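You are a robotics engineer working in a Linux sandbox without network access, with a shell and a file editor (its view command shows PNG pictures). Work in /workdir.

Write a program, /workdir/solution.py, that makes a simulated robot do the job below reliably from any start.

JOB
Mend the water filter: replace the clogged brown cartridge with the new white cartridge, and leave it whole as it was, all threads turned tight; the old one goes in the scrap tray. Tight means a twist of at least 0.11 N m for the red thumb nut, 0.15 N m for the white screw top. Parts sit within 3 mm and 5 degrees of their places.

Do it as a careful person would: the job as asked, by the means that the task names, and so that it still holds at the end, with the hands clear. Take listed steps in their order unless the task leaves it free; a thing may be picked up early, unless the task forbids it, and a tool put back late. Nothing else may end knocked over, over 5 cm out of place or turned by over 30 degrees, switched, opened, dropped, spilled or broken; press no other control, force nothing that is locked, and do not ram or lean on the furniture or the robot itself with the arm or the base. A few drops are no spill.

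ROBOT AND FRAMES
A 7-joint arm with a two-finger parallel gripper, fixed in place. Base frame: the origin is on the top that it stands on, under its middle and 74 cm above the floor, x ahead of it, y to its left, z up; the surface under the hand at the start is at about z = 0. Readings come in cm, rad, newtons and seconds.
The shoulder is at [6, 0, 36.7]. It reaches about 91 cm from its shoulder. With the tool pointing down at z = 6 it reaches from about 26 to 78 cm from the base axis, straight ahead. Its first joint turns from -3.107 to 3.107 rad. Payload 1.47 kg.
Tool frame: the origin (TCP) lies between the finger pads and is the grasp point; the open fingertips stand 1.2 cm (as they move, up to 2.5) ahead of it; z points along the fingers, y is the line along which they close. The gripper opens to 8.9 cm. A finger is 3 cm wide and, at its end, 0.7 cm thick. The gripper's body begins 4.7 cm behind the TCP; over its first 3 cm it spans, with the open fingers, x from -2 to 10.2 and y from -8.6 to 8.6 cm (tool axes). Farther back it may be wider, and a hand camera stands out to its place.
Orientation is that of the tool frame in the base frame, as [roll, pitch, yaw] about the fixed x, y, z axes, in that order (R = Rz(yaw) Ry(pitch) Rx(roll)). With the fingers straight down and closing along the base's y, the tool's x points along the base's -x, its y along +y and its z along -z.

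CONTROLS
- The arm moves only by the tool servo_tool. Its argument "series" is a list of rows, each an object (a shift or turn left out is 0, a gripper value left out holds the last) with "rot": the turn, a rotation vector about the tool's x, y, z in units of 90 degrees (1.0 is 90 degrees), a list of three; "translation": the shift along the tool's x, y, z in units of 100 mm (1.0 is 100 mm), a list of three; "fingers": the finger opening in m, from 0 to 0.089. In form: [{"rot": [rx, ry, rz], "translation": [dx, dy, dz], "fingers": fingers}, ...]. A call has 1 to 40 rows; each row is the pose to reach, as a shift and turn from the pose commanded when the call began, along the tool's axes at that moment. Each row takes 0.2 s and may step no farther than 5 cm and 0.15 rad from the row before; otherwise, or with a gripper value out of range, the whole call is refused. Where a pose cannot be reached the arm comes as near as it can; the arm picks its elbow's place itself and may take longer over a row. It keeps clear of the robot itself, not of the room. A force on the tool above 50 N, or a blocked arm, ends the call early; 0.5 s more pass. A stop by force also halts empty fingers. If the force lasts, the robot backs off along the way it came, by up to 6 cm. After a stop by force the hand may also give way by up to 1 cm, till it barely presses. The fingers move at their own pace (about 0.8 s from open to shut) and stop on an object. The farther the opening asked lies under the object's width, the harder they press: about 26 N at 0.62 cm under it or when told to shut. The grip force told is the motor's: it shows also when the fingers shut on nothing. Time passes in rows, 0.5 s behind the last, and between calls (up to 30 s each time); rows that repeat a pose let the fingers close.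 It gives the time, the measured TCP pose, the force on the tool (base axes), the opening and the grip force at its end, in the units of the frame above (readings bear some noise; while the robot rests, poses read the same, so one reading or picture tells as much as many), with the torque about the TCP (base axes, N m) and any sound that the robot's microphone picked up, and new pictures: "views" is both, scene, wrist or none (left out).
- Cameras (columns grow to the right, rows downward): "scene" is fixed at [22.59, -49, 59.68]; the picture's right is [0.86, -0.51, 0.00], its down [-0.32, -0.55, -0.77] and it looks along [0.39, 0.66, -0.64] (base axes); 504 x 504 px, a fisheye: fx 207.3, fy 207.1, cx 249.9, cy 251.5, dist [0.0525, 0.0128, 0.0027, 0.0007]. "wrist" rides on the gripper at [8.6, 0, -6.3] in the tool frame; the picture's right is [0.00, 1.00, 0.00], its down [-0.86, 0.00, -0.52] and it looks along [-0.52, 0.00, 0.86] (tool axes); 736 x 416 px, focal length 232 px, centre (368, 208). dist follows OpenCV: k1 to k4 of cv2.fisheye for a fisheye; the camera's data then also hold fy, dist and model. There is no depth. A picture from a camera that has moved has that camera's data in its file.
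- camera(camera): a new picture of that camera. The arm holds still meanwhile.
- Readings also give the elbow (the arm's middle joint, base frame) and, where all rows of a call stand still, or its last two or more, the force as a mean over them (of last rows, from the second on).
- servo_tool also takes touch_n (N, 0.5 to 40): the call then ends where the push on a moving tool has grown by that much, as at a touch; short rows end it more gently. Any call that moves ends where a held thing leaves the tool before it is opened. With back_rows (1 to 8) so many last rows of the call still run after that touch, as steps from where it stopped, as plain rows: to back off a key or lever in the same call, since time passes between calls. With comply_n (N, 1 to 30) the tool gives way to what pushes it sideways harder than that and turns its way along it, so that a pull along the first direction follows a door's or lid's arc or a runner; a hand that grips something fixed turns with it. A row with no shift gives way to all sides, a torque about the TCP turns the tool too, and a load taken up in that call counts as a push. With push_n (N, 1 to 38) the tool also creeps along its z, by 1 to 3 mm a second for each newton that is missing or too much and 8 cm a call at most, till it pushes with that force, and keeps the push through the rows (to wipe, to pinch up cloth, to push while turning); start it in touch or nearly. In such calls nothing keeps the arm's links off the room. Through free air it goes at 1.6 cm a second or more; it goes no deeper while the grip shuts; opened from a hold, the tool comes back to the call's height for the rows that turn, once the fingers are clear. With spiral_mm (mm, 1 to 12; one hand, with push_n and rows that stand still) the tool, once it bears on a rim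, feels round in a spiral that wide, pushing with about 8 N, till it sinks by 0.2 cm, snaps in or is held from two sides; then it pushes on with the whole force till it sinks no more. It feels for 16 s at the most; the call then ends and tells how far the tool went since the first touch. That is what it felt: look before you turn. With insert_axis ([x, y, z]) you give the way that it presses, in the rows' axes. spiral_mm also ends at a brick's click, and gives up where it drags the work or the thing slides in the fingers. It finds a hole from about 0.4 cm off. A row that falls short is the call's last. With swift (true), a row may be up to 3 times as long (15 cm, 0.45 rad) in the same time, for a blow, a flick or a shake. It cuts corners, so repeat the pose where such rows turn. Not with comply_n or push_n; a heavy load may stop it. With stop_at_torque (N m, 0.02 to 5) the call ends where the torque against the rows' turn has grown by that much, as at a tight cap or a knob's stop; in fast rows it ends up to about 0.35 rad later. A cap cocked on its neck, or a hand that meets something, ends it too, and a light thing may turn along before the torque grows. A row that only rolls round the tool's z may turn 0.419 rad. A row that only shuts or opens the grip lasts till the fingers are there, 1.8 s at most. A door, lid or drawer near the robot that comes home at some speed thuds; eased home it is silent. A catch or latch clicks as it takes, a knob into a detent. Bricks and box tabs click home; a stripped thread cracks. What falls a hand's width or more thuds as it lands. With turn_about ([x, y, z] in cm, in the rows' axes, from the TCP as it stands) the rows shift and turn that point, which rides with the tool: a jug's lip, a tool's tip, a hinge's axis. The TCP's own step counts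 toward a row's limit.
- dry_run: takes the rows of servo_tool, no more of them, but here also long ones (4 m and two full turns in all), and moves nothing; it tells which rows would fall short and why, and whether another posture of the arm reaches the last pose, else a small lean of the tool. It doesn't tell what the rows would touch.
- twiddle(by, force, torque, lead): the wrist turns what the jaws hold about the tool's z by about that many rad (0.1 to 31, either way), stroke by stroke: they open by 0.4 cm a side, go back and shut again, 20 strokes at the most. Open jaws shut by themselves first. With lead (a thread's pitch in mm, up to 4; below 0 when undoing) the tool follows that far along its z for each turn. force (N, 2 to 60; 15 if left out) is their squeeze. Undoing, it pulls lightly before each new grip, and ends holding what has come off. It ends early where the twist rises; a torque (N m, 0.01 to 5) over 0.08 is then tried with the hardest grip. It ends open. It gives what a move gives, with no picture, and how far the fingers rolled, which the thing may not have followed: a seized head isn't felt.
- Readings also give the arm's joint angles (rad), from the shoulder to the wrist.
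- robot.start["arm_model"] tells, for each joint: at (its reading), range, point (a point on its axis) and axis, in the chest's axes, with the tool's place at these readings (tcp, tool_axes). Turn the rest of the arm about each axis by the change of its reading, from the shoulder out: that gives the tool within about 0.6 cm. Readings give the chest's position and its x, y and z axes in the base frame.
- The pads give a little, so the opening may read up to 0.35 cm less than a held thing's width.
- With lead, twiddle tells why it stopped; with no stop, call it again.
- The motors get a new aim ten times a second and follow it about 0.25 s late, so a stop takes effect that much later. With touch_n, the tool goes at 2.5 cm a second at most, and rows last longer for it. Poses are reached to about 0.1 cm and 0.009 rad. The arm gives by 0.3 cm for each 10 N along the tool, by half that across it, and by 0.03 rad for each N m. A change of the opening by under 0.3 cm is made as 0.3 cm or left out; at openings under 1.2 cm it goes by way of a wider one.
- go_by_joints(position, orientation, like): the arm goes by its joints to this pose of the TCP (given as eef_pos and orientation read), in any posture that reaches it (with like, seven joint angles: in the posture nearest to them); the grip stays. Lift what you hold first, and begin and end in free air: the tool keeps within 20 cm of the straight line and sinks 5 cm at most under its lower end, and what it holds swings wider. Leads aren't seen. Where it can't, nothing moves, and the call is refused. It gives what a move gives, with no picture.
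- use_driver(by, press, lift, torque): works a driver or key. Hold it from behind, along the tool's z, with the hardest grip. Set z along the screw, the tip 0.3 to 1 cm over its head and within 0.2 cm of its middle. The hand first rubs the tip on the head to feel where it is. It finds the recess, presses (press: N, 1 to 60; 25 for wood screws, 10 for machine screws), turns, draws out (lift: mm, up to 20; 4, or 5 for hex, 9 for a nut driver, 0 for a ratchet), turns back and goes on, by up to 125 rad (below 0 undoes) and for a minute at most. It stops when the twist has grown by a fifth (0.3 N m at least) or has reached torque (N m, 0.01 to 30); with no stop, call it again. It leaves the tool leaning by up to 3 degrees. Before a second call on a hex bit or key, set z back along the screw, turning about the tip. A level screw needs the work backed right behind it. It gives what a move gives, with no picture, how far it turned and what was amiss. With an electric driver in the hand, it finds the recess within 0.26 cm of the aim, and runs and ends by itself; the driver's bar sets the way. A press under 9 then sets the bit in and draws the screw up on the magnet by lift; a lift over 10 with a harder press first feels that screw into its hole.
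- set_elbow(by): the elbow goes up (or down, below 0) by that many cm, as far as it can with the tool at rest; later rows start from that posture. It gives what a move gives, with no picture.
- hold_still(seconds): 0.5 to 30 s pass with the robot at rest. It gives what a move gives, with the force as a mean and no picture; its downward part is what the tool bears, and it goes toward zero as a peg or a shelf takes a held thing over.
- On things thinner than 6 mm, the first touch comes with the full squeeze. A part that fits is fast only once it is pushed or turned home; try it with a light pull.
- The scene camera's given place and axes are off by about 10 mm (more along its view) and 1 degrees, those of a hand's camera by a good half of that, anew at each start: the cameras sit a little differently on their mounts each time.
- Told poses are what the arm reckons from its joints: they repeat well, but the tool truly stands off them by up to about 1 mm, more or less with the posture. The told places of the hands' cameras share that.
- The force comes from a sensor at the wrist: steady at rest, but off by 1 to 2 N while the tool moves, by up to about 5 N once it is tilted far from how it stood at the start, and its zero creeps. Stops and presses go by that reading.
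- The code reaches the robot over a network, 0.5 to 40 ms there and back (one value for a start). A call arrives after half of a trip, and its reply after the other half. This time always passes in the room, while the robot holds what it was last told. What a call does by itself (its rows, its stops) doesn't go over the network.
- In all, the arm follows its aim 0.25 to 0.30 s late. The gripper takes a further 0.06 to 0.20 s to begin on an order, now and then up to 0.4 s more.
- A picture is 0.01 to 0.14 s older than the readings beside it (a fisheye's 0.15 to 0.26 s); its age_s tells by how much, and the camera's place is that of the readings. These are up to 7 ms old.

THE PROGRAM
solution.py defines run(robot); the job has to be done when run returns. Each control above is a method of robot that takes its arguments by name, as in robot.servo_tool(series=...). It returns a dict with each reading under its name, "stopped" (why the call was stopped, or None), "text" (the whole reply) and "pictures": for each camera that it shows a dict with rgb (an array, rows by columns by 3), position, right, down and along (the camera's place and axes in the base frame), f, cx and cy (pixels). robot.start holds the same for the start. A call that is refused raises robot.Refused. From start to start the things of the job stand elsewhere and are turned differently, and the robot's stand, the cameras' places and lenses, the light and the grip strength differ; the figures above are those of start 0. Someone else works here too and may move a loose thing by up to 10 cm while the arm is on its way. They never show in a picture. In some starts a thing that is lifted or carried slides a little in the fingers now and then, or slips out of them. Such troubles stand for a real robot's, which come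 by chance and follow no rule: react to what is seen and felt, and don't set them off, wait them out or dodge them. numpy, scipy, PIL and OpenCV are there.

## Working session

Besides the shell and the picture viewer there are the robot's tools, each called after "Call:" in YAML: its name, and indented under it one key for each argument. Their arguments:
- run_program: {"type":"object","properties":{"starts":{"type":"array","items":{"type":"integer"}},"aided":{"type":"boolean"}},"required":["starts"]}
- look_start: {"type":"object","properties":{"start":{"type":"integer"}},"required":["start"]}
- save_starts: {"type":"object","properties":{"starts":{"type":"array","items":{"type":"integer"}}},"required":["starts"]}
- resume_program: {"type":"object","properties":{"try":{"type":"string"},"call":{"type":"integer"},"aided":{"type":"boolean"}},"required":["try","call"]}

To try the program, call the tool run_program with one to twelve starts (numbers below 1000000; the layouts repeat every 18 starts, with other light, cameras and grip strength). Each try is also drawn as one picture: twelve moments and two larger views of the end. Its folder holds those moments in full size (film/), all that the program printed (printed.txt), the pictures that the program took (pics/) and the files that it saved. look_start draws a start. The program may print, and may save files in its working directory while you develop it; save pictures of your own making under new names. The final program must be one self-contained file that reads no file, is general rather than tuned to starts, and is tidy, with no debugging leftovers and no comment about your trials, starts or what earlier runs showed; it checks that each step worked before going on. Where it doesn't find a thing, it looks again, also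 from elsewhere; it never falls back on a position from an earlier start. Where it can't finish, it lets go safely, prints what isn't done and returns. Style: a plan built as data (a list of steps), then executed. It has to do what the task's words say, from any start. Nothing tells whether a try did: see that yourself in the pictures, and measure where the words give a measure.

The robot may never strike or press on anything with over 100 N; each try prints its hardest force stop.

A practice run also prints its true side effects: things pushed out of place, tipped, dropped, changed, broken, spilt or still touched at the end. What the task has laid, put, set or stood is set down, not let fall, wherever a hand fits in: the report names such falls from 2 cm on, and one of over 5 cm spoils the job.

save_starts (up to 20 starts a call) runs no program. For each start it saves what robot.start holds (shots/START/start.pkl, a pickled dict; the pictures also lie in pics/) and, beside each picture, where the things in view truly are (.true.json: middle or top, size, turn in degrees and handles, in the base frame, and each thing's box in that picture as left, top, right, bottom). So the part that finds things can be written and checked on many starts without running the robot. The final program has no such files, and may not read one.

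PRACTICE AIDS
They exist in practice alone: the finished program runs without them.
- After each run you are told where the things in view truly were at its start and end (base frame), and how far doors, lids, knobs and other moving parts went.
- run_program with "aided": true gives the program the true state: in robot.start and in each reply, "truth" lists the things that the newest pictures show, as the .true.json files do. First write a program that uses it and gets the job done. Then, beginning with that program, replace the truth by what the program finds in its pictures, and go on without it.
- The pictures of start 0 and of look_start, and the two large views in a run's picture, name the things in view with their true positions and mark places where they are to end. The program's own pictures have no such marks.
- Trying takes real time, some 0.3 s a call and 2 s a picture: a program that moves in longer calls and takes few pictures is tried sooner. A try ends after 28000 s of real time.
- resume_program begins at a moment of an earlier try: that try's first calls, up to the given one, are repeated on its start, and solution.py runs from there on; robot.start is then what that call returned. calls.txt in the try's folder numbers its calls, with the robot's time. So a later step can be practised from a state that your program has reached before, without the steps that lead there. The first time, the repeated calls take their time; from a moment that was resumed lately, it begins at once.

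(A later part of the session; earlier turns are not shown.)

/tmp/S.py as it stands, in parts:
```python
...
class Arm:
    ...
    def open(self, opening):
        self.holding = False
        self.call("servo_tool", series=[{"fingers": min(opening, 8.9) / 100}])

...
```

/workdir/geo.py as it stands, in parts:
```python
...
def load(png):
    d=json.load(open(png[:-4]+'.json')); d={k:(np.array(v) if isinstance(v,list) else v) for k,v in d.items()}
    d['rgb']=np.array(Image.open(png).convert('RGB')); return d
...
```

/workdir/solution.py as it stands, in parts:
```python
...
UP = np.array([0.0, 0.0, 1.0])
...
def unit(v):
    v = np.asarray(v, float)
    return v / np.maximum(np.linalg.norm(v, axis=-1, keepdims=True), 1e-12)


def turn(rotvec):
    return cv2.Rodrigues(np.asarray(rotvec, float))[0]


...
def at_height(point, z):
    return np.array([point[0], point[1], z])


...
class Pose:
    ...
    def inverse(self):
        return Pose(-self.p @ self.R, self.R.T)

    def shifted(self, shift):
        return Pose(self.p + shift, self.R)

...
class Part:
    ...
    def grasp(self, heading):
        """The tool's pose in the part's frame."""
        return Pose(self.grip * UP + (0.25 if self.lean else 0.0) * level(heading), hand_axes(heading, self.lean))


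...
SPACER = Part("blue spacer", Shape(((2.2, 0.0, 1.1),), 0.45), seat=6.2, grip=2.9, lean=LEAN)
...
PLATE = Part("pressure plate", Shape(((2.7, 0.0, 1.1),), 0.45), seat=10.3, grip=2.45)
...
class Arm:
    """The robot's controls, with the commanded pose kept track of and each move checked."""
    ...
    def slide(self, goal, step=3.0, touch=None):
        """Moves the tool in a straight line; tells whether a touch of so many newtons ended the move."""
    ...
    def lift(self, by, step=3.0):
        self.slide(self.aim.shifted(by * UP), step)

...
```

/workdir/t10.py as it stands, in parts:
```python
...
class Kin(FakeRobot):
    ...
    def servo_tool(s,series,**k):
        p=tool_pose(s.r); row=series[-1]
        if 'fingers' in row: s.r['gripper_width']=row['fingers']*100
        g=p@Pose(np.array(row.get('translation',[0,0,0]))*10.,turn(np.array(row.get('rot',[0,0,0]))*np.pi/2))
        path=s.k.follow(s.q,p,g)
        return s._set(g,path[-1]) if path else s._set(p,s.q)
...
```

View /workdir/runs/015_start1/film.png

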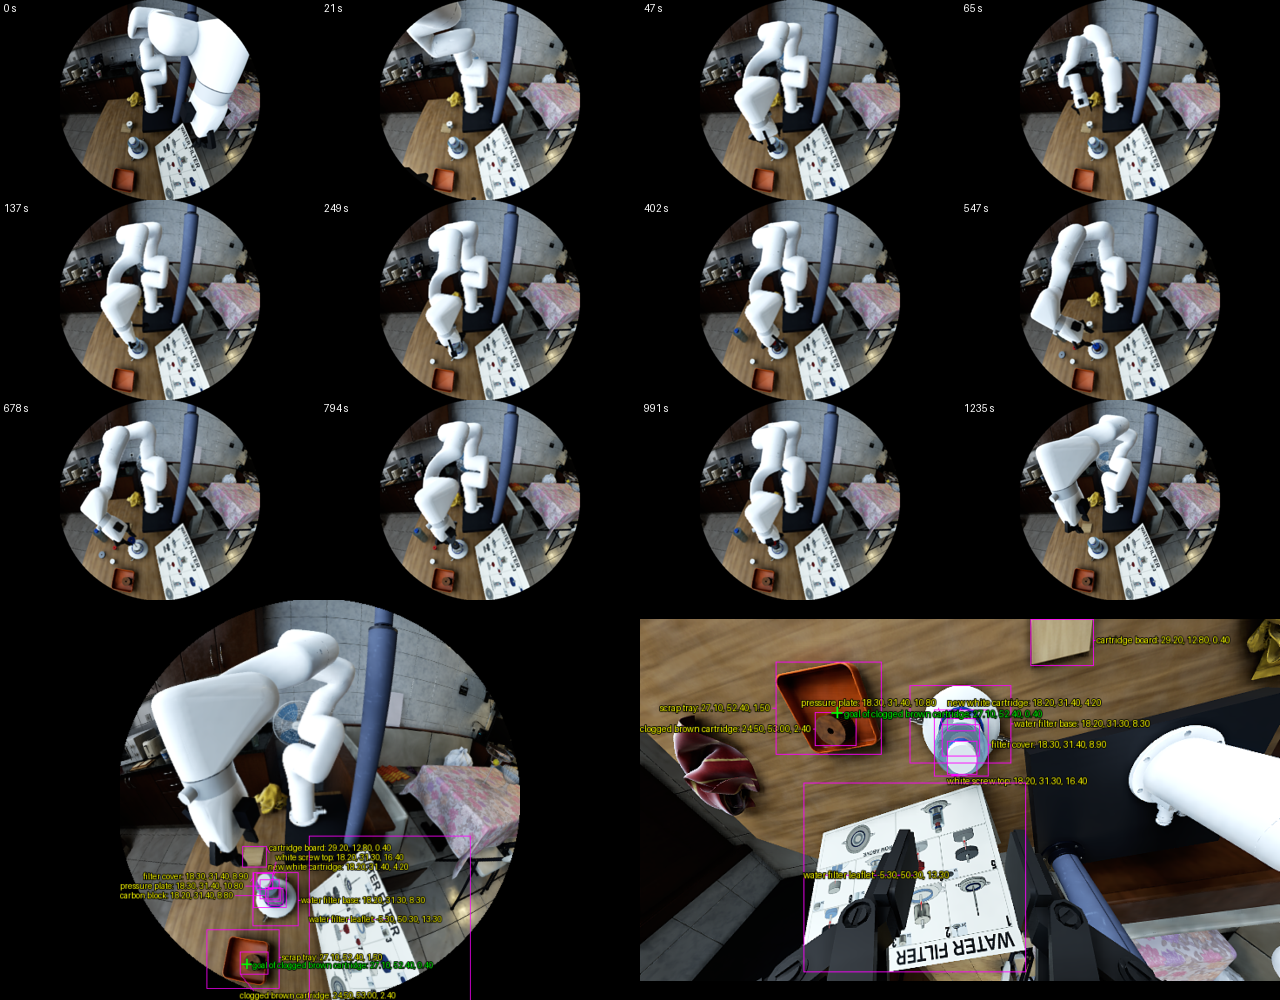

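```bash
cd /workdir; cat > lg.sh <<'EOF'
#!/bin/sh
# lg.sh RUN from-pattern lines
grep -v '^   #' runs/$1/log.txt | sed 's/ cpu.*//; s/ \[\]//; s/\([0-9]\.[0-9][0-9]\)[0-9][0-9][0-9]*/\1/g; s/  */ /g; s/array//' | awk -v p="$2" 'f||index($0,p){f=1;print}' | head -${3:-40} | cut -c1-180
EOF
chmod +x lg.sh; ./lg.sh 015_start2 "take off the pressure" 62
```

```text
== take off the pressure plate
 approach [ 33.99 -40.75 12.75] head=1.26
 sight_filter True [ 34. -40.77 0. ] err=[ 0. -0.07 0. ] tilt=0 [0.91]
 approach [ 6. -59. 2.45] head=-1.26
 find_hold pressure plate NONE true=(([ 6. , -58.9, 6.4]), 39) [0.45, 0.32, 0.29, 0.31]
 lower [ 6. -59.04 0. ] exp=0.00 -> 3.87
 approach [ 16. -37. 2.45] head=-0.63
 find_hold pressure plate NONE true=(([ 16. , -36.9, 6.5]), 39) [0.28, 0.31, 0.3, 0.34]
 lower [ 16. -36.98 0. ] exp=0.00 -> 3.86
 approach [ 34. -23. 2.45] head=1.26
 find_hold pressure plate NONE true=(([ 33.9, -22.9, 6.4]), 38) [0.27, 0.5, 0.34, 0.44]
 lower [ 34.03 -22.99 0. ] exp=0.00 -> 3.90
!! TROUBLE no place was found for the pressure plate
 approach [ -2. -67. 2.45] head=0.63
 find_hold pressure plate NONE true=(([ -1.9, -67. , 6.5]), 38) [0.43, 0.41, 0.47, 0.44]
 lower [ -2. -67.05 0. ] exp=0.00 -> 4.62
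 approach [56. 7. 2.45] head=2.51
 find_hold pressure plate NONE true=(([55.9, 7. , 6.4]), 38) [0.24, 0.46, 0.36, 0.34]
 lower [55.99 7.03 0. ] exp=0.00 -> 1.59
 approach [46. 3. 2.45] head=2.51
 find_hold pressure plate NONE true=(([45.9, 3. , 6.4]), 37) [0.32, 0.38, 0.28, 0.28]
 lower [46.01 3. 0. ] exp=0.00 -> 1.53
!! TROUBLE no place was found for the pressure plate
 approach [ 6. -31. 2.45] head=-0.63
 find_hold pressure plate NONE true=(([ 6. , -30.9, 6.5]), 33) [0.42, 0.49, 0.5, 0.43]
 lower [ 5.98 -30.96 0. ] exp=0.00 -> 1.32
 approach [38. -5. 2.45] head=3.14
 find_hold pressure plate dev=[ 0.36 -0.01 0.01] pitch=-26.9 was=[0. 0. 0.] 0.0 mytilt=26.9 err=[-0.05 -0.01 -0.03] tilt=27 [0.31, 0.98, 0.46, 0.46]
 lower [37.96 -5.03 0. ] exp=0.00 -> 0.39
== take off the carbon block
 approach NONE
!! TROUBLE the hand has no room at the filter
 approach [ 33.77 -40.85 10.5 ] head=-2.83
 sight_filter True [ 33.96 -40.76 0. ] err=[-0.04 -0.06 0. ] tilt=0 [0.84]
 height_on_rod carbon block None seat=7.3 true=None [0.35, 0.34, 0.35]
 approach [40.34 -5.43 30. ] head=1.14
 approach [33.47 -6.24 30. ] head=2.24
 approach [39.48 -7.4 30. ] head=-1.96
 approach [46.28 -3.17 12.52] head=-1.26
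 approach [46.74 -8.73 12.45] head=2.51
 examine carbon block False true=None [0.29, 0.26, 0.42, 0.34, 0.22]
 approach [ 24.99 -18.02 12.04] head=-2.83
 approach [ 24.98 -17.99 12.04] head=1.88
 examine carbon block False true=(([ -1.5, -66.7, 1.5]), 0) [0.31, 0.31, 0.36, 0.45, 0.28]
 approach [ 43.9 -17.02 13.61] head=3.14
 approach [ 43.9 -17.02 13.61] head=3.14
 examine carbon block True [ 50.06 -18.53 1.89] mytilt=87.9 [0.69, 0.74, 0.48, 0.47, 0.51]
 approach NONE
!! TROUBLE the hand has no room at the carbon block
== take off the spacer
 approach [ 33.72 -40.69 9.1 ] head=2.83
 sight_filter True [ 34.01 -40.76 0. ] err=[ 0.01 -0.06 0. ] tilt=0 [0.82]
 approach [45.92 12.76 2.9 ] head=-1.88
 find_hold blue spacer dev=[-0.05 0.01 0.02] pitch=-0.1 was=[0. 0. 0.] -0.0 mytilt=0.3 err=[ 0.05 -0.04 0.04] tilt=0 [0.97, 0.75, 0.98, 0.98]
 lower [45.92 13.04 0. ] exp=0.00 -> 0.03
== put the brown cartridge in the scrap tray
 approach [ 33.76 -40.76 6.8 ] head=3.14
 sight_filter True [ 33.99 -40.78 0. ] err=[-0.01 -0.08 0. ] tilt=0 [0.84]
 approach [ 20.95 -65.66 5. ] head=2.83
 find_hold brown cartridge dev=[-0.05 -0.05 -0.18] pitch=-2.8 was=[-0. 0. 0.] -0.0 mytilt=2.9 err=[ 0.17 -0.11 -0.2 ] tilt=0 [0.88, 0.88, 0.87, 0.88]
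 sight_tray True [ 23.12 -65.82 0. ] err=[ 1.72 -0.72 0. ] tilt=0
 lower [ 23.12 -65.82 0.4 ] exp=0.40 -> 0.35
```

```bash
cd /workdir; ./lg.sh 015_start5 "take off the carbon" 60 | grep -v '^ lower'; echo; ./lg.sh 015_start13 "put the brown" 12
```

```text
== take off the carbon block
 approach [ 30.61 -39.58 10.5 ] head=3.14
 sight_filter True [ 30.8 -39.56 0. ] err=[-0.1 -0.06 0. ] tilt=0 [0.77]
 approach [ 34.08 -18.76 3.2 ] head=1.26
 find_hold carbon block dev=[-0.17 0.01 -0.05] pitch=0.4 was=[0. 0. 0.] -0.0 mytilt=0.4 err=[-0.06 -0.09 0.03] tilt=0 [0.96, 0.96, 0.96, 0.96]
== take off the spacer
 approach [ 30.87 -39.32 9.1 ] head=1.26
 sight_filter True [ 30.84 -39.54 0. ] err=[-0.06 -0.04 0. ] tilt=0 [0.79]
 approach [38.08 -8.76 2.9 ] head=1.26
 find_hold blue spacer dev=[ 0.03 0.02 -0.04] pitch=0.1 was=[0. 0. 0.] -0.0 mytilt=0.1 err=[-0.06 -0.02 0. ] tilt=0 [0.76, 0.77, 0.72, 0.59]
 approach [ 15.79 -28.98 2.94] head=3.14
 find_hold blue spacer dev=[-0.23 -0.04 -0.13] pitch=-4.7 was=[ 0.03 0.02 -0.04] 0.1 mytilt=5.1 err=[ 0.22 0. -0.27] tilt=0 [0.88, 0.9, 0.91, 0.93]
== put the brown cartridge in the scrap tray
 approach [ 30.6 -39.61 6.8 ] head=-2.83
 sight_filter True [ 30.79 -39.58 0. ] err=[-0.11 -0.08 0. ] tilt=0 [0.79]
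!! TROUBLE the brown cartridge was not gripped
 approach [ 30.55 -39.65 6.8 ] head=-2.83
 sight_filter True [ 30.81 -39.58 0. ] err=[-0.09 -0.08 0. ] tilt=0 [0.72]
 height_on_rod brown cartridge None seat=2.2 true=(([39.1, -9. , 2. ]), 0) [0.19, 0.22, 0.29]
 approach [ 32.81 -42.49 30. ] head=0.29
 approach [ 27.67 -37.86 30. ] head=1.39
 approach [ 27.23 -39.9 30. ] head=-1.81
 approach [ 16. -46.98 12.52] head=2.51
 approach [ 16. -47.02 12.52] head=-0.63
 examine brown cartridge False true=(([39.1, -9. , 2. ]), 0) [0.3, 0.34, 0.27, 0.25, 0.34]
 approach [ 28.01 -55.02 12.52] head=0.00
 approach [ 27.98 -54.99 12.52] head=-2.51
 examine brown cartridge False true=(([39.1, -9. , 2. ]), 0) [0.26, 0.24, 0.26, 0.26, 0.21]
 approach [ 40.41 -49.3 18.76] head=-2.83
 approach [ 39.2 -49.73 15.25] head=0.31
 examine brown cartridge False true=(([39.1, -9. , 2. ]), 0) [0.5, 0.53, 0.59, 0.47, 0.56]
 approach NONE
 approach NONE
 examine brown cartridge False true=(([39.1, -9. , 2. ]), 0)
 approach [ 32.81 -42.49 42. ] head=0.29
 approach [ 27.67 -37.86 42. ] head=1.39
 approach [ 27.23 -39.9 42. ] head=-1.81
 approach [39.5 -8.5 12.52] head=-1.57
 approach [39.53 -8.5 12.52] head=0.00
 examine brown cartridge True [39.09 -9.07 2. ] mytilt=1.1 err=[-0.01 -0.07 -0. ] tilt=0 [0.73, 0.73, 0.72, 0.75, 0.57]
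 approach [39.24 -8.93 4.6 ] head=0.75
 approach [ 21.42 -61.52 5.02] head=-2.83
 find_hold brown cartridge dev=[-0.14 -0.03 0.01] pitch=2.5 was=[ 0.01 0. -0.02] -0.1 mytilt=2.5 err=[-0.14 -0.02 0.05] tilt=1 [0.88, 0.87, 0.82, 0.88]
 sight_tray True [ 23.32 -60.13 0. ] err=[2.22 0.97 0. ] tilt=0
== fit the white cartridge
 approach [ 16.95 -15.58 14.09] head=-1.26
 sight white cartridge True [ 15.89 -12.18 2.7 ] mytilt=17.6 err=[-0.01 0.02 -0. ] tilt=18 [0.85]
 approach [ 15.64 -11.62 5.23] head=-0.38
!! TROUBLE the arm fell short (out of reach)
 approach [ 30.54 -39.58 6.83] head=3.14
 find_hold white cartridge NONE true=(([ 30.4, -39.5, 20.6]), 31) [0.3, 0.51, 0.53, 0.6]
 sight_filter True [ 30.82 -39.53 0. ] err=[-0.08 -0.03 0. ] tilt=0 [0.76]

== put the brown cartridge in the scrap tray
 approach [ 30.08 -47.41 6.8 ] head=1.26
 sight_filter True [ 30.17 -47.79 0. ] err=[ 0.17 -0.09 0. ] tilt=0 [0.9]
 approach NONE
!! TROUBLE the hand has no room at the tray
 approach NONE
!! TROUBLE the hand has no room at the tray
 approach NONE
!! TROUBLE the hand has no room at the tray
 approach NONE
!! TROUBLE the hand has no room at the tray
 approach NONE
```

```bash
cd /workdir; awk '/== take off the pressure/{f=1} f' runs/015_start2/log.txt | grep '^   #' | sed 's/joints allow.*//; s/q=\[[^]]*\]//; s/  */ /g' | head -24 | cut -c1-170; echo; awk '/== take off the spacer/{f=1} f' runs/015_start5/log.txt | grep '^   #' | sed 's/joints allow.*//; s/q=\[[^]]*\]//; s/  */ /g' | head -22 | cut -c1-170
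```

```text
 #96 servo t=478.1 p=[ 35.95 -58.89 9.93] F=[0.7 0.4 0.5] w=7.61 g=0.0 
 #97 servo t=480.2 p=[ 36.02 -58.89 18.88] F=[0.6 0.5 0.2] w=7.61 g=0.1 
 #98 go_by t=482.1 p=[ 33.96 -40.73 21.03] F=[1.3 0.1 0.2] w=7.61 g=0.1 
 #99 pic26 t=483.6
 #100 servo t=484.5 p=[ 33.96 -40.73 21.02] F=[1.1 0.3 0. ] w=7.61 g=0.0 
 #101 servo t=488.4 p=[ 34.02 -40.72 12.75] F=[0.8 0.2 0.3] w=7.61 g=0.1 touch 
 #102 servo t=489.8 p=[ 34.02 -40.71 12.75] F=[0.7 0.2 0.5] w=5.23 g=18.8 
 #103 servo t=493.7 p=[ 34.01 -40.84 21.08] F=[ 0.7 0.4 -0.8] w=5.23 g=18.8 touch 
 #104 go_by t=501.4 p=[ 6.01 -58.98 20.4 ] F=[ 0.8 0. -0.5] w=5.21 g=15.9 
 #105 servo t=502.8 p=[ 6. -59.03 8.46] F=[ 1. 0.3 -0.3] w=5.21 g=15.7 
 #106 pic27 t=503.6
 #107 servo t=504.5 p=[ 5.99 -59.07 8.42] F=[ 0.9 0.2 -0.3] w=5.21 g=16.0 
 #108 servo t=506.4 p=[ 5.95 -59.12 6.32] F=[1. 0.4 0.4] w=5.21 g=15.7 touch 
 #109 servo t=507.3 p=[ 5.98 -58.98 8.37] F=[ 0.7 0.2 -0.5] w=5.21 g=15.4 
 #110 go_by t=512.7 p=[ 15.99 -36.98 8.53] F=[ 0.5 0.4 -0.6] w=5.21 g=16.3 
 #111 pic28 t=513.5
 #112 servo t=514.4 p=[ 16.01 -36.99 8.48] F=[ 0.9 0.5 -0.6] w=5.21 g=16.3 
 #113 servo t=516.3 p=[ 16. -37.05 6.31] F=[0.8 0.5 0.3] w=5.21 g=15.1 touch 
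 #114 servo t=517.0 p=[ 16.01 -36.9 8.45] F=[ 0.8 0.4 -0.9] w=5.21 g=15.7 
 #115 servo t=519.2 p=[ 15.97 -36.9 14.45] F=[ 0.8 0.9 -0.7] w=5.21 g=15.9 
 #116 go_by t=521.4 p=[ 34.03 -22.98 14.48] F=[ 0.8 0.4 -0.5] w=5.21 g=15.7 
 #117 servo t=522.4 p=[ 34.04 -22.99 8.44] F=[ 0.8 0.5 -0.3] w=5.21 g=15.7 
 #118 pic29 t=523.1
 #119 servo t=524.1 p=[ 34. -22.99 8.47] F=[ 1. 0.3 -0.1] w=5.21 g=16.3 

 #126 servo t=529.6 p=[ 34.15 -18.71 10.28] F=[ 0.3 -0.1 -0.3] w=6.65 g=0.1 
 #127 servo t=531.3 p=[ 34.14 -18.65 19.25] F=[ 0.3 -0.2 -0.1] w=6.65 g=0.1 
 #128 go_by t=533.5 p=[ 30.91 -39.24 21.55] F=[ 0.4 0. -0.3] w=6.65 g=0.1 
 #129 pic29 t=535.0
 #130 servo t=535.8 p=[ 30.91 -39.24 21.52] F=[ 0.3 0. -0.3] w=6.65 g=0.1 
 #131 servo t=541.3 p=[ 30.86 -39.31 9.13] F=[ 0.4 -0.1 -0.2] w=6.65 g=0.0 touch 
 #132 servo t=542.9 p=[ 30.86 -39.31 9.14] F=[ 0.3 -0.1 0.1] w=4.3 g=15.7 
 #133 servo t=548.4 p=[ 30.89 -39.27 21.47] F=[ 0.2 0.1 -0.8] w=4.3 g=15.9 touch 
 #134 servo t=549.7 p=[ 30.88 -39.28 24.45] F=[ 0.3 -0.1 -0.8] w=4.3 g=16.4 
 #135 go_by t=551.7 p=[38.07 -8.73 23.86] F=[ 0.5 -0.3 -0.8] w=4.3 g=15.9 
 #136 servo t=553.2 p=[38.09 -8.77 8.93] F=[ 0.4 -0.1 -0.5] w=4.3 g=16.1 
 #137 pic30 t=553.9
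 #138 servo t=554.8 p=[38.03 -8.82 8.9 ] F=[ 0.2 0. -0.6] w=4.3 g=16.4 
 #139 servo t=556.5 p=[38.13 -8.82 6.86] F=[ 0.2 0.1 -0.3] w=4.27 g=15.9 touch 
 #140 servo t=557.2 p=[38.06 -8.83 8.98] F=[ 0.2 -0.1 -0.4] w=4.27 g=15.9 
 #141 servo t=559.0 p=[38.06 -8.76 18.05] F=[0.3 0. 0. ] w=4.27 g=16.3 
 #142 go_by t=560.8 p=[ 25.79 -16.42 15.49] F=[ 0.2 -0.3 -0.7] w=4.23 g=14.8 
 #143 go_by t=562.6 p=[ 15.69 -29.01 17.93] F=[ 0.3 -0.2 -0.5] w=4.23 g=14.7 
 #144 servo t=563.9 p=[ 15.81 -29.03 8.95] F=[ 0.3 -0.2 -0.2] w=4.23 g=15.0 
 #145 pic31 t=564.6
 #146 servo t=565.5 p=[ 15.21 -29.06 9. ] F=[ 0.6 0. -0.3] w=4.23 g=15.3 
 #147 servo t=568.2 p=[ 15.25 -29.16 3.65] F=[ 0.8 -0.2 -0.1] w=4.23 g=14.9 touch 
```

```bash
cd /workdir; cat > pv.py <<'EOF'
# pv.py cols scale crop(x0,y0,x1,y1|-) run:pic run:pic ...   (pic numbers as in log.txt)
import sys,glob,numpy as np,os
from PIL import Image,ImageDraw
cols=int(sys.argv[1]); sc=float(sys.argv[2]); crop=None if sys.argv[3]=='-' else tuple(map(int,sys.argv[3].split(',')))
ims=[]
for a in sys.argv[4:]:
    run,ns=a.split(':'); P=sorted(glob.glob(f'runs/{run}/pics/*wrist.png'))
    for n in ns.split(','):
        im=Image.open(P[int(n)]).convert('RGB')
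        if crop: im=im.crop(crop)
        im=im.resize((int(im.width*sc),int(im.height*sc)),Image.LANCZOS); ImageDraw.Draw(im).text((3,3),f'{run}:{n}',fill=(255,255,0)); ims.append(im)
w,h=ims[0].size; S=Image.new('RGB',(w*cols,h*((len(ims)+cols-1)//cols)))
for i,im in enumerate(ims): S.paste(im,(i%cols*w,i//cols*h))
S.save('v/a.png')
EOF
python3 pv.py 3 1.5 218,116,518,416 015_start2:26,27,29 015_start5:29,30,31
```

```text
(no output)
```

View /workdir/v/a.png

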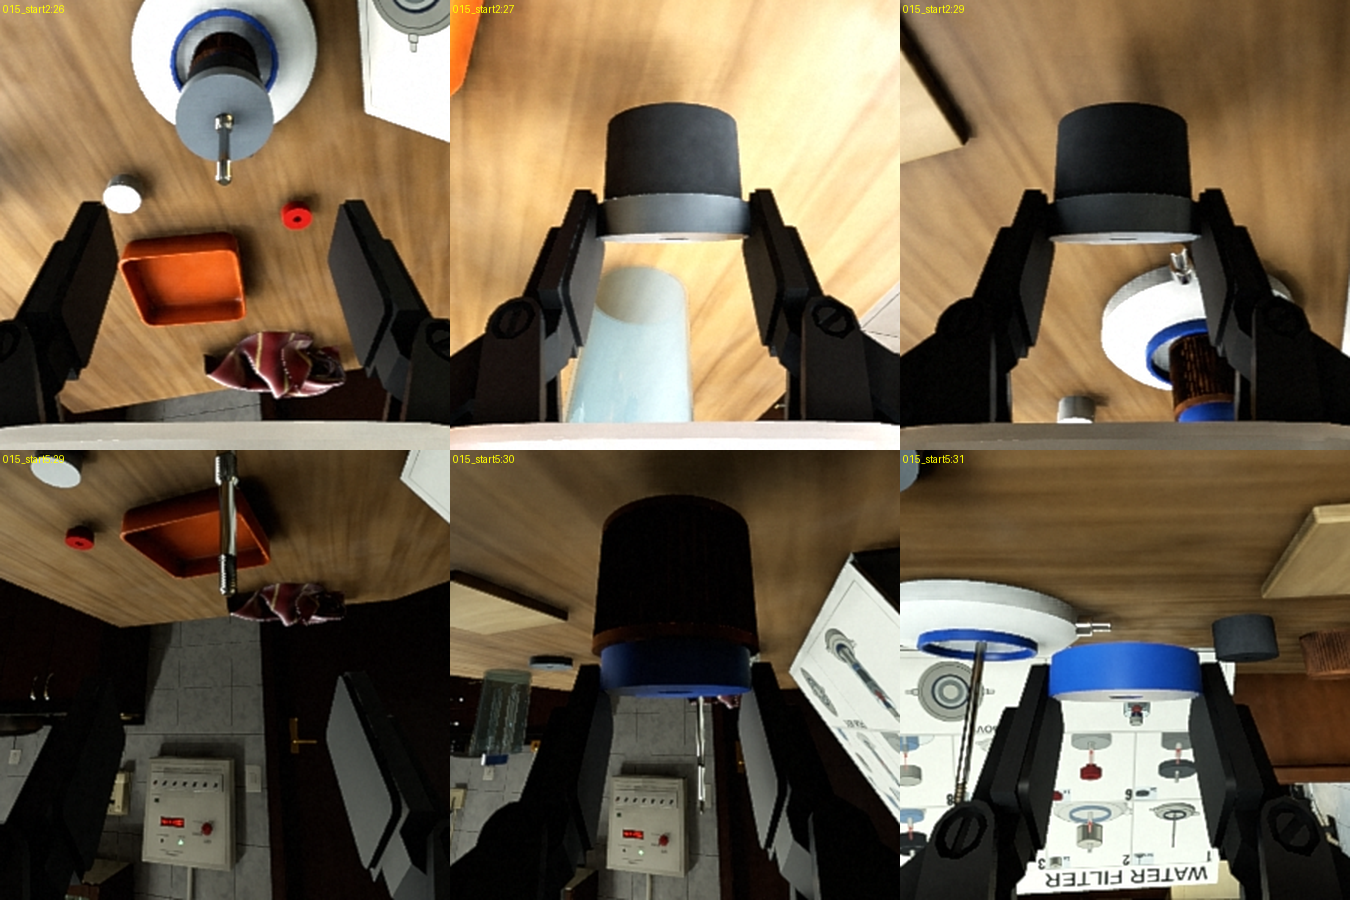

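```bash
cd /workdir; awk '/== take off the pressure/{f=1} f' runs/015_start2/log.txt | grep '^   #' | sed 's/joints allow.*//; s/q=\[[^]]*\]//; s/  */ /g' | sed -n '25,40p' | cut -c1-170; python3 - <<'EOF'
import pickle
for run,idx,name in (('015_start2',range(26,32),'carbon block'),('015_start5',range(28,32),'clogged brown cartridge')):
    R=pickle.load(open(f'runs/{run}/replies.pkl','rb'))
    for i in idx:
        r=R[i]; print(run,i+1,r['time_s'],[(t['centre'],t['tilt']) for t in r['truth'] if t['name']==name])
print(R[29]['text'][:900])
EOF
python3 pv.py 3 1.0 218,116,518,416 015_start2:28,30,31; ls runs/015_start2 runs/015_start2/film
```

```text
 #120 servo t=525.9 p=[ 34.03 -23.05 6.35] F=[ 0.8 0.2 -0.4] w=5.21 g=16.0 touch 
 #121 servo t=526.7 p=[ 34.02 -22.98 8.52] F=[ 0.7 -0.1 -0.9] w=5.21 g=16.0 
 #122 servo t=535.3 p=[ 34.03 -22.93 20.53] F=[ 1.2 0. -0.2] w=5.21 g=16.0 
 #123 go_by t=537.7 p=[ 27.08 -50.39 23.69] F=[ 0.8 0.6 -1.1] w=5.21 g=15.7 
 #124 go_by t=539.2 p=[ -2. -66.98 20.5 ] F=[1.1 0.1 0.1] w=5.21 g=16.0 
 #125 servo t=541.4 p=[ -2. -67.05 8.46] F=[ 1.1 0.4 -0.6] w=5.21 g=15.7 
 #126 pic30 t=542.2
 #127 servo t=543.9 p=[ -1.99 -67.02 8.38] F=[1.4 0.3 0. ] w=5.21 g=15.6 
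 #128 servo t=545.4 p=[ -2.02 -67.01 7.07] F=[1.2 0.5 0.6] w=5.21 g=15.8 touch 
 #129 servo t=546.4 p=[ -2.02 -66.99 8.46] F=[1. 0.3 0.3] w=5.21 g=15.9 
 #130 servo t=557.8 p=[ -2.03 -66.96 32.44] F=[ 1. 0.5 -0.8] w=5.21 g=15.7 
 #131 go_by t=559.6 p=[ 49.39 -42.37 33.88] F=[ 1.1 0.5 -0.3] w=5.21 g=15.9 
 #132 go_by t=561.6 p=[55.9 7.09 32.35] F=[ 0.9 0.1 -0.5] w=5.21 g=16.3 
 #133 servo t=564.0 p=[55.99 7.03 8.46] F=[ 0.8 0. -0.4] w=5.21 g=15.7 
 #134 pic31 t=564.8
 #135 servo t=565.7 p=[55.98 7.02 8.39] F=[ 0.7 0.4 -0.6] w=5.21 g=15.5 
015_start2 27 503.6 [([6.4, -60.1, 4.8], 39)]
015_start2 28 513.5 [([17.1, -37.7, 4.8], 38)]
015_start2 29 523.1 [([34.3, -21.7, 4.8], 38)]
015_start2 30 542.2 [([-1.0, -66.2, 4.1], 23)]
015_start2 31 564.8 []
015_start2 32 576.3 []
015_start5 29 535.0 [([30.9, -39.5, 4.2], 0)]
015_start5 30 553.9 [([38.0, -9.0, 3.9], 1)]
015_start5 31 564.6 [([39.1, -9.0, 2.0], 0)]
015_start5 32 578.4 [([39.1, -9.0, 2.0], 0)]
time_s: 553.9
eef_pos: [38.03, -8.82, 8.89]
orientation: [-3.142, 0.663, 1.257]
contact_force: [0.1, -0.2, -0.6]
mean force: [0.15, -0.07, -0.7]
ft_torque: [0.02, 0.0, 0.0]
gripper_width: 4.3
gripper_force: 16.5
joint angles: [0.182, 0.325, -0.136, 2.512, -0.869, 0.785, -0.435]
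elbow: [20.2, 1.9, 62.81]
joints allow a turn about the tool's z of: [4.887, -2.618]
chest position: [0.01, 0.0, 36.69]
chest axes: [[1.0, 0.0, 0.0], [0.0, 1.0, 0.0], [0.0, 0.0, 1.0]]
runs/015_start2:
calls.txt
film
film.png
log.txt
pics
printed.txt
replies.pkl
solution.py

runs/015_start2/film:
00_0s.png
01_17s.png
02_38s.png
03_55s.png
04_71s.png
05_220s.png
06_279s.png
07_458s.png
08_541s.png
09_640s.png
10_749s.png
11_850s.png
```

View /workdir/v/a.png

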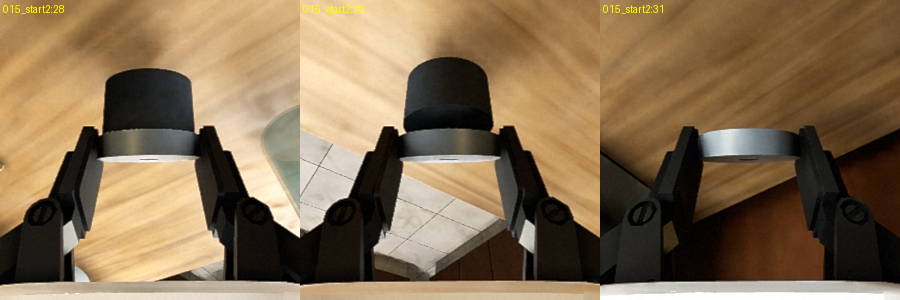

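```bash
cd /workdir; sed -n '100,106p' runs/015_start2/calls.txt | cut -c1-150; grep -n -B1 -A1 "542.9" runs/015_start5/calls.txt | cut -c1-150; cp solution.py /tmp/sol_dev.py
cat > x_head.py <<'EOF'

def run(robot):
    arm = Arm(robot); arm.holding = False
    def tell(tag):
        r = robot.servo_tool(series=[{}], views="wrist"); arm.reply = r
        T = {t["name"]: t for t in r["truth"]}
        print(tag, r["time_s"], "z", r["eef_pos"][2], "F", r["contact_force"], r["ft_torque"], [(n[:6], T[n]["centre"][2], T[n]["tilt"], T[n].get("turn", T[n].get("turned"))) for n in NAMES if n in T])
    experiment(robot, arm, tell)
EOF
cat > x1.py <<'EOF'
NAMES = ("pressure plate", "carbon block", "blue spacer")
def experiment(robot, arm, tell):
    tell("start")
    arm.lift(1.2, 0.3); tell("lifted")
    for i in range(12):
        robot.hold_still(seconds=6); tell("still")
EOF
cat src/*.py x_head.py x1.py > solution.py; python3 -c "
import pickle;R=pickle.load(open('runs/015_start2/replies.pkl','rb'));print(R[25]['truth'][0])"
```

```text
100 484.5 s servo_tool
101 488.4 s servo_tool
102 489.8 s servo_tool
103 493.7 s servo_tool
104 501.4 s go_by_joints
105 502.8 s servo_tool
106 503.6 s servo_tool
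131-131 541.3 s servo_tool
132:132 542.9 s servo_tool
133-133 548.4 s servo_tool
{'name': 'water filter base', 'centre': [34.0, -40.7, 8.3], 'size': [19.2, 14.4, 16.6], 'yaw': -94.0, 'tilt': 0, 'foot_top_z': [0.0, 16.6]}
```

```bash
cd /workdir; sed -i 's/T\[n\].get("turn", T\[n\].get("turned"))/T[n]["yaw"]/' x_head.py; cat src/*.py x_head.py x1.py > solution.py
```

```text
(no output)
```

Call:
resume_program:
  try: "015_start2"
  call: 102
  aided: true

```text
start 2: the program ran to its end; ended at 581 s after 27 calls; force stops 0; side effects: filter plate is still touched; picture: runs/016_start2/film.png
truly, at the start (base frame, cm): water filter base middle [34.0, -40.7, 8.3], turned -94.0 degrees; new white cartridge middle [24.0, -11.0, 2.6], turned 30.0 degrees; blue spacer middle [34.0, -40.7, 6.7], turned -94.0 degrees; carbon block middle [34.0, -40.7, 8.8], turned -94.0 degrees; pressure plate middle [34.0, -40.7, 10.8], turned -94.0 degrees; filter cover middle [34.0, -40.7, 8.9], turned -94.0 degrees; red thumb nut middle [34.0, -40.7, 12.3], turned -94.0 degrees; white screw top middle [34.0, -40.7, 16.4], turned -94.0 degrees; clogged brown cartridge middle [34.0, -40.7, 4.2], turned -94.0 degrees; filter scrap top [21.4, -65.1, 0.4], turned -101.0 degrees; cartridge board middle [21.9, -16.3, 0.4], turned -91.0 degrees; scrap tray middle [21.4, -65.1, 1.5], turned -101.0 degrees
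truly, at the end (base frame, cm): water filter base middle [34.0, -40.7, 8.3], turned -94.0 degrees; blue spacer middle [34.0, -40.7, 6.8], turned -94.0 degrees; carbon block middle [34.0, -40.7, 8.8], turned -94.0 degrees; pressure plate middle [34.0, -40.8, 12.0], turned -94.0 degrees; filter cover middle [4.1, -44.9, 6.7], turned -112.0 degrees; red thumb nut middle [35.9, -58.9, 1.0], turned -123.0 degrees; white screw top middle [20.0, -50.9, 0.9], turned -113.0 degrees; clogged brown cartridge middle [34.0, -40.7, 4.2], turned -94.0 degrees; filter scrap top [21.4, -65.1, 0.4], turned -101.0 degrees; water filter leaflet middle [55.1, -29.0, 13.3], turned -93.0 degrees; scrap tray middle [21.4, -65.1, 1.5], turned -101.0 degrees; cartridge board middle [21.9, -16.3, 0.4], turned -91.0 degrees
start 490.6 z 12.75 F [0.7, 0.3, 0.4] [-0.04, 0.11, 0.01] [('pressu', 10.8, 0, -94.0), ('carbon', 8.8, 0, -94.0), ('blue s', 6.7, 0, -94.0)]
lifted 492.9 z 13.92 F [0.5, 0.0, -0.4] [0.0, 0.08, 0.0] [('pressu', 12.0, 0, -94.0), ('carbon', 9.9, 0, -94.0), ('blue s', 6.8, 0, -94.0)]
still 500.3 z 13.92 F [0.6, -0.1, -0.5] [0.01, 0.11, 0.0] [('pressu', 12.0, 0, -94.0), ('carbon', 9.9, 0, -94.0), ('blue s', 6.8, 0, -94.0)]
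still 507.6 z 13.92 F [0.6, 0.0, -0.6] [-0.02, 0.1, 0.0] [('pressu', 12.0, 0, -94.0), ('carbon', 9.9, 1, -94.0), ('blue s', 6.8, 0, -94.0)]
still 514.9 z 13.94 F [0.7, 0.0, -0.2] [-0.01, 0.1, 0.01] [('pressu', 12.0, 0, -94.0), ('carbon', 8.8, 0, -94.0), ('blue s', 6.8, 0, -94.0)]
still 522.2 z 13.94 F [0.7, -0.1, -0.2] [0.01, 0.12, 0.0] [('pressu', 12.0, 0, -94.0), ('carbon', 8.8, 0, -94.0), ('blue s', 6.8, 0, -94.0)]
still 529.5 z 13.94 F [0.8, 0.0, -0.2] [-0.01, 0.12, 0.0] [('pressu', 12.0, 0, -94.0), ('carbon', 8.8, 0, -94.0), ('blue s', 6.8, 0, -94.0)]
still 536.8 z 13.94 F [0.6, 0.0, -0.1] [-0.01, 0.1, 0.0] [('pressu', 12.0, 0, -94.0), ('carbon', 8.8, 0, -94.0), ('blue s', 6.8, 0, -94.0)]
still 544.1 z 13.94 F [0.8, 0.2, -0.2] [-0.03, 0.13, 0.0] [('pressu', 12.0, 0, -94.0), ('carbon', 8.8, 0, -94.0), ('blue s', 6.8, 0, -94.0)]
still 551.5 z 13.94 F [0.7, 0.3, 0.1] [-0.05, 0.12, 0.0] [('pressu', 12.0, 0, -94.0), ('carbon', 8.8, 0, -94.0), ('blue s', 6.8, 0, -94.0)]
still 558.8 z 13.94 F [0.5, 0.1, -0.2] [-0.02, 0.08, 0.0] [('pressu', 12.0, 0, -94.0), ('carbon', 8.8, 0, -94.0), ('blue s', 6.8, 0, -94.0)]
still 566.1 z 13.94 F [0.6, 0.2, -0.3] [-0.03, 0.1, 0.0] [('pressu', 12.0, 0, -94.0), ('carbon', 8.8, 0, -94.0), ('blue s', 6.8, 0, -94.0)]
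still 573.4 z 13.94 F [0.5, 0.0, -0.2] [0.0, 0.08, 0.01] [('pressu', 12.0, 0, -94.0), ('carbon', 8.8, 0, -94.0), ('blue s', 6.8, 0, -94.0)]
still 580.7 z 13.94 F [0.5, 0.3, -0.4] [-0.06, 0.07, 0.01] [('pressu', 12.0, 0, -94.0), ('carbon', 8.8, 0, -94.0), ('blue s', 6.8, 0, -94.0)]
```

```bash
cd /workdir; cat > x2.py <<'EOF'
NAMES = ("pressure plate", "carbon block", "blue spacer")
def experiment(robot, arm, tell):
    home = arm.aim
    arm.lift(1.0, 0.5); tell("lifted")
    arm.slide(home.shifted(-0.25 * UP), 0.4)
    print(arm.reply["contact_force"])
    arm.slide(Pose(arm.aim.p, turn(0.4 * UP) @ arm.aim.R))
    print(arm.reply["contact_force"], arm.reply["ft_torque"])
    arm.slide(home.shifted(1.0 * UP), 0.4); tell("twisted")
    arm.slide(home.shifted(-0.25 * UP), 0.4)
    arm.slide(home.shifted(1.0 * UP), 0.4); tell("again")
EOF
cat src/*.py x_head.py x2.py > solution.py
```

```text
(no output)
```

Call:
resume_program:
  try: "015_start2"
  call: 102
  aided: true

```text
start 2: the program ran to its end; ended at 500 s after 9 calls; force stops 0; side effects: filter plate is still touched; picture: runs/017_start2/film.png
truly, at the start (base frame, cm): water filter base middle [34.0, -40.7, 8.3], turned -94.0 degrees; new white cartridge middle [24.0, -11.0, 2.6], turned 30.0 degrees; blue spacer middle [34.0, -40.7, 6.7], turned -94.0 degrees; carbon block middle [34.0, -40.7, 8.8], turned -94.0 degrees; pressure plate middle [34.0, -40.7, 10.8], turned -94.0 degrees; filter cover middle [34.0, -40.7, 8.9], turned -94.0 degrees; red thumb nut middle [34.0, -40.7, 12.3], turned -94.0 degrees; white screw top middle [34.0, -40.7, 16.4], turned -94.0 degrees; clogged brown cartridge middle [34.0, -40.7, 4.2], turned -94.0 degrees; filter scrap top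 [21.4, -65.1, 0.4], turned -101.0 degrees; cartridge board middle [21.9, -16.3, 0.4], turned -91.0 degrees; scrap tray middle [21.4, -65.1, 1.5], turned -101.0 degrees
truly, at the end (base frame, cm): water filter base middle [34.0, -40.7, 8.3], turned -94.0 degrees; blue spacer middle [34.0, -40.6, 6.8], turned -77.0 degrees; carbon block middle [34.0, -40.7, 9.8], turned -94.0 degrees; pressure plate middle [34.0, -40.7, 11.8], turned -94.0 degrees; filter cover middle [4.1, -44.9, 6.7], turned -112.0 degrees; red thumb nut middle [35.9, -58.9, 1.0], turned -123.0 degrees; white screw top middle [20.0, -50.9, 0.9], turned -113.0 degrees; clogged brown cartridge middle [34.0, -40.6, 4.2], turned -77.0 degrees; filter scrap top [21.4, -65.1, 0.4], turned -101.0 degrees; water filter leaflet middle [55.1, -29.0, 13.3], turned -93.0 degrees; scrap tray middle [21.4, -65.1, 1.5], turned -101.0 degrees; cartridge board middle [21.9, -16.3, 0.4], turned -91.0 degrees
lifted 491.7 z 13.77 F [0.9, 0.0, -0.3] [0.0, 0.15, 0.01] [('pressu', 11.8, 0, -94.0), ('carbon', 9.8, 0, -94.0), ('blue s', 6.8, 0, -94.0)]
[0.0, 1.7, 4.1]
[0.0, 1.0, 4.3] [0.0, 0.17, -0.03]
twisted 496.8 z 13.76 F [0.8, 0.3, -0.7] [-0.05, 0.12, 0.0] [('pressu', 11.8, 0, -94.0), ('carbon', 9.8, 0, -94.0), ('blue s', 6.8, 0, -77.0)]
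again 500.3 z 13.74 F [0.9, 0.4, -0.9] [-0.05, 0.14, 0.0] [('pressu', 11.8, 0, -94.0), ('carbon', 9.8, 0, -94.0), ('blue s', 6.8, 0, -77.0)]
```

```bash
cd /workdir; cat > x3.py <<'EOF'
NAMES = ("pressure plate", "carbon block", "blue spacer")
def experiment(robot, arm, tell):
    home = arm.aim
    arm.lift(1.0, 1.0)
    rows = [{"translation": [0, 0, -0.3 * (k % 2 == 0)]} for k in range(8)]
    arm.reply = robot.servo_tool(series=rows, swift=True); tell("shaken")
    rows = [{"rot": [0, 0, 0.26 * (k % 2 == 0)]} for k in range(8)]
    arm.reply = robot.servo_tool(series=rows); tell("spun")
    rows = [{"rot": [0.07 * s, 0, 0]} for s in (1, 1, 0, -1, -1, 0)]
    arm.reply = robot.servo_tool(series=rows, turn_about=[0, 0, 2.45]); tell("rocked")
    arm.slide(home.shifted(-0.6 * UP), 0.8)
    print(arm.reply["contact_force"])
    rows = [{"rot": [0, 0, 0.26 * (k % 2 == 0)]} for k in range(4)]
    arm.reply = robot.servo_tool(series=rows)
    arm.slide(home.shifted(1.0 * UP), 0.8); tell("ground")
EOF
cat src/*.py x_head.py x3.py > solution.py
```

```text
(no output)
```

Call:
resume_program:
  try: "015_start2"
  call: 102
  aided: true

```text
start 2: the program ran to its end; ended at 503 s after 11 calls; force stops 0; side effects: filter plate is still touched; picture: runs/018_start2/film.png
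truly, at the start (base frame, cm): water filter base middle [34.0, -40.7, 8.3], turned -94.0 degrees; new white cartridge middle [24.0, -11.0, 2.6], turned 30.0 degrees; blue spacer middle [34.0, -40.7, 6.7], turned -94.0 degrees; carbon block middle [34.0, -40.7, 8.8], turned -94.0 degrees; pressure plate middle [34.0, -40.7, 10.8], turned -94.0 degrees; filter cover middle [34.0, -40.7, 8.9], turned -94.0 degrees; red thumb nut middle [34.0, -40.7, 12.3], turned -94.0 degrees; white screw top middle [34.0, -40.7, 16.4], turned -94.0 degrees; clogged brown cartridge middle [34.0, -40.7, 4.2], turned -94.0 degrees; filter scrap top [21.4, -65.1, 0.4], turned -101.0 degrees; cartridge board middle [21.9, -16.3, 0.4], turned -91.0 degrees; scrap tray middle [21.4, -65.1, 1.5], turned -101.0 degrees
truly, at the end (base frame, cm): water filter base middle [34.0, -40.7, 8.3], turned -94.0 degrees; blue spacer middle [34.0, -40.6, 6.8], turned -93.0 degrees; carbon block middle [33.9, -40.6, 8.8], turned -95.0 degrees; pressure plate middle [34.0, -40.7, 11.9], turned -94.0 degrees; filter cover middle [4.1, -44.9, 6.7], turned -112.0 degrees; red thumb nut middle [35.9, -58.9, 1.0], turned -123.0 degrees; white screw top middle [20.0, -50.9, 0.9], turned -113.0 degrees; clogged brown cartridge middle [34.0, -40.6, 4.2], turned -93.0 degrees; filter scrap top [21.4, -65.1, 0.4], turned -101.0 degrees; water filter leaflet middle [55.1, -29.0, 13.3], turned -93.0 degrees; scrap tray middle [21.4, -65.1, 1.5], turned -101.0 degrees; cartridge board middle [21.9, -16.3, 0.4], turned -91.0 degrees
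shaken 493.7 z 13.77 F [1.2, 0.2, -0.6] [-0.02, 0.19, 0.0] [('pressu', 11.8, 0, -94.0), ('carbon', 9.8, 0, -94.0), ('blue s', 6.8, 0, -94.0)]
spun 496.7 z 13.79 F [0.9, 0.5, -0.7] [-0.08, 0.14, 0.01] [('pressu', 11.8, 0, -94.0), ('carbon', 9.8, 0, -94.0), ('blue s', 6.8, 0, -94.0)]
rocked 499.2 z 13.79 F [0.9, 0.2, 0.0] [-0.04, 0.14, 0.01] [('pressu', 11.9, 1, -94.0), ('carbon', 8.8, 0, -95.0), ('blue s', 6.8, 0, -93.0)]
[-1.7, 3.2, 10.5]
ground 503.3 z 13.76 F [1.0, -0.3, -0.2] [0.04, 0.16, 0.01] [('pressu', 11.9, 0, -94.0), ('carbon', 8.8, 0, -95.0), ('blue s', 6.8, 0, -93.0)]
```

```bash
cd /workdir; cat > x4.py <<'EOF'
NAMES = ("pressure plate", "carbon block", "blue spacer", "clogged brown cartridge")
def experiment(robot, arm, tell):
    home = arm.aim
    plate = home.p[2] > 11
    part = PLATE if plate else SPACER
    hold = part.grasp(0).inverse()
    arm.lift(1.0, 1.0)
    base = arm.aim; pivot = (base @ hold).p; x = unit(at_height(base.R[:, 0], 0))
    for a in (0.04, -0.04, 0.07, -0.07, 0.1, -0.1, 0.13, -0.13):
        R = turn(a * x); arm.slide(Pose(pivot + R @ (base.p - pivot), R @ base.R)); tell(str(a))
    arm.slide(base); tell("end")
EOF
cat src/*.py x_head.py x4.py > solution.py
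```

```text
(no output)
```

Call:
resume_program:
  try: "015_start2"
  call: 102
  aided: true

```text
start 2: the program ran to its end; ended at 506 s after 19 calls; force stops 0; side effects: filter plate is still touched; picture: runs/019_start2/film.png
truly, at the start (base frame, cm): water filter base middle [34.0, -40.7, 8.3], turned -94.0 degrees; new white cartridge middle [24.0, -11.0, 2.6], turned 30.0 degrees; blue spacer middle [34.0, -40.7, 6.7], turned -94.0 degrees; carbon block middle [34.0, -40.7, 8.8], turned -94.0 degrees; pressure plate middle [34.0, -40.7, 10.8], turned -94.0 degrees; filter cover middle [34.0, -40.7, 8.9], turned -94.0 degrees; red thumb nut middle [34.0, -40.7, 12.3], turned -94.0 degrees; white screw top middle [34.0, -40.7, 16.4], turned -94.0 degrees; clogged brown cartridge middle [34.0, -40.7, 4.2], turned -94.0 degrees; filter scrap top [21.4, -65.1, 0.4], turned -101.0 degrees; cartridge board middle [21.9, -16.3, 0.4], turned -91.0 degrees; scrap tray middle [21.4, -65.1, 1.5], turned -101.0 degrees
truly, at the end (base frame, cm): water filter base middle [34.0, -40.7, 8.3], turned -94.0 degrees; blue spacer middle [34.0, -40.6, 6.8], turned -94.0 degrees; carbon block middle [34.0, -40.8, 8.8], turned -94.0 degrees; pressure plate middle [33.9, -40.7, 11.8], turned -94.0 degrees; filter cover middle [4.1, -44.9, 6.7], turned -112.0 degrees; red thumb nut middle [35.9, -58.9, 1.0], turned -123.0 degrees; white screw top middle [20.0, -50.9, 0.9], turned -113.0 degrees; clogged brown cartridge middle [34.0, -40.6, 4.2], turned -93.0 degrees; filter scrap top [21.4, -65.1, 0.4], turned -101.0 degrees; water filter leaflet middle [55.1, -29.0, 13.3], turned -93.0 degrees; cartridge board middle [21.9, -16.3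, 0.4], turned -91.0 degrees; scrap tray middle [21.4, -65.1, 1.5], turned -101.0 degrees
0.04 492.3 z 13.72 F [1.3, 0.4, -0.4] [-0.02, 0.07, 0.0] [('pressu', 11.8, 2, -94.0), ('carbon', 9.7, 2, -94.0), ('blue s', 6.8, 0, -94.0), ('clogge', 4.2, 0, -94.0)]
-0.04 493.9 z 13.77 F [1.0, 0.3, -0.3] [-0.05, 0.15, 0.0] [('pressu', 11.9, 2, -94.0), ('carbon', 8.8, 0, -94.0), ('blue s', 6.8, 0, -94.0), ('clogge', 4.2, 0, -93.0)]
0.07 495.4 z 13.78 F [0.9, 0.3, 0.0] [-0.06, 0.13, 0.01] [('pressu', 11.9, 4, -94.0), ('carbon', 8.8, 0, -94.0), ('blue s', 6.8, 0, -94.0), ('clogge', 4.2, 0, -93.0)]
-0.07 497.3 z 13.77 F [0.9, 0.4, -0.1] [-0.07, 0.14, -0.01] [('pressu', 11.8, 4, -94.0), ('carbon', 8.8, 0, -94.0), ('blue s', 6.8, 0, -94.0), ('clogge', 4.2, 0, -93.0)]
0.1 499.1 z 13.77 F [1.2, 0.3, -0.3] [-0.06, 0.17, 0.03] [('pressu', 11.9, 6, -94.0), ('carbon', 8.8, 0, -94.0), ('blue s', 6.8, 0, -94.0), ('clogge', 4.2, 0, -93.0)]
-0.1 500.8 z 13.76 F [1.0, 0.5, -0.1] [-0.08, 0.15, 0.0] [('pressu', 11.8, 6, -94.0), ('carbon', 8.8, 0, -94.0), ('blue s', 6.8, 0, -94.0), ('clogge', 4.2, 0, -93.0)]
0.13 502.7 z 13.78 F [0.7, 0.3, -0.3] [-0.06, 0.11, 0.03] [('pressu', 11.9, 7, -94.0), ('carbon', 8.8, 0, -94.0), ('blue s', 6.8, 0, -94.0), ('clogge', 4.2, 0, -93.0)]
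-0.13 504.7 z 13.76 F [1.1, -0.1, -0.2] [0.01, 0.17, 0.0] [('pressu', 11.8, 7, -94.0), ('carbon', 8.8, 0, -94.0), ('blue s', 6.8, 0, -94.0), ('clogge', 4.2, 0, -93.0)]
end 506.4 z 13.72 F [0.8, 0.1, 0.4] [-0.03, 0.13, 0.01] [('pressu', 11.8, 0, -94.0), ('carbon', 8.8, 0, -94.0), ('blue s', 6.8, 0, -94.0), ('clogge', 4.2, 0, -93.0)]
```

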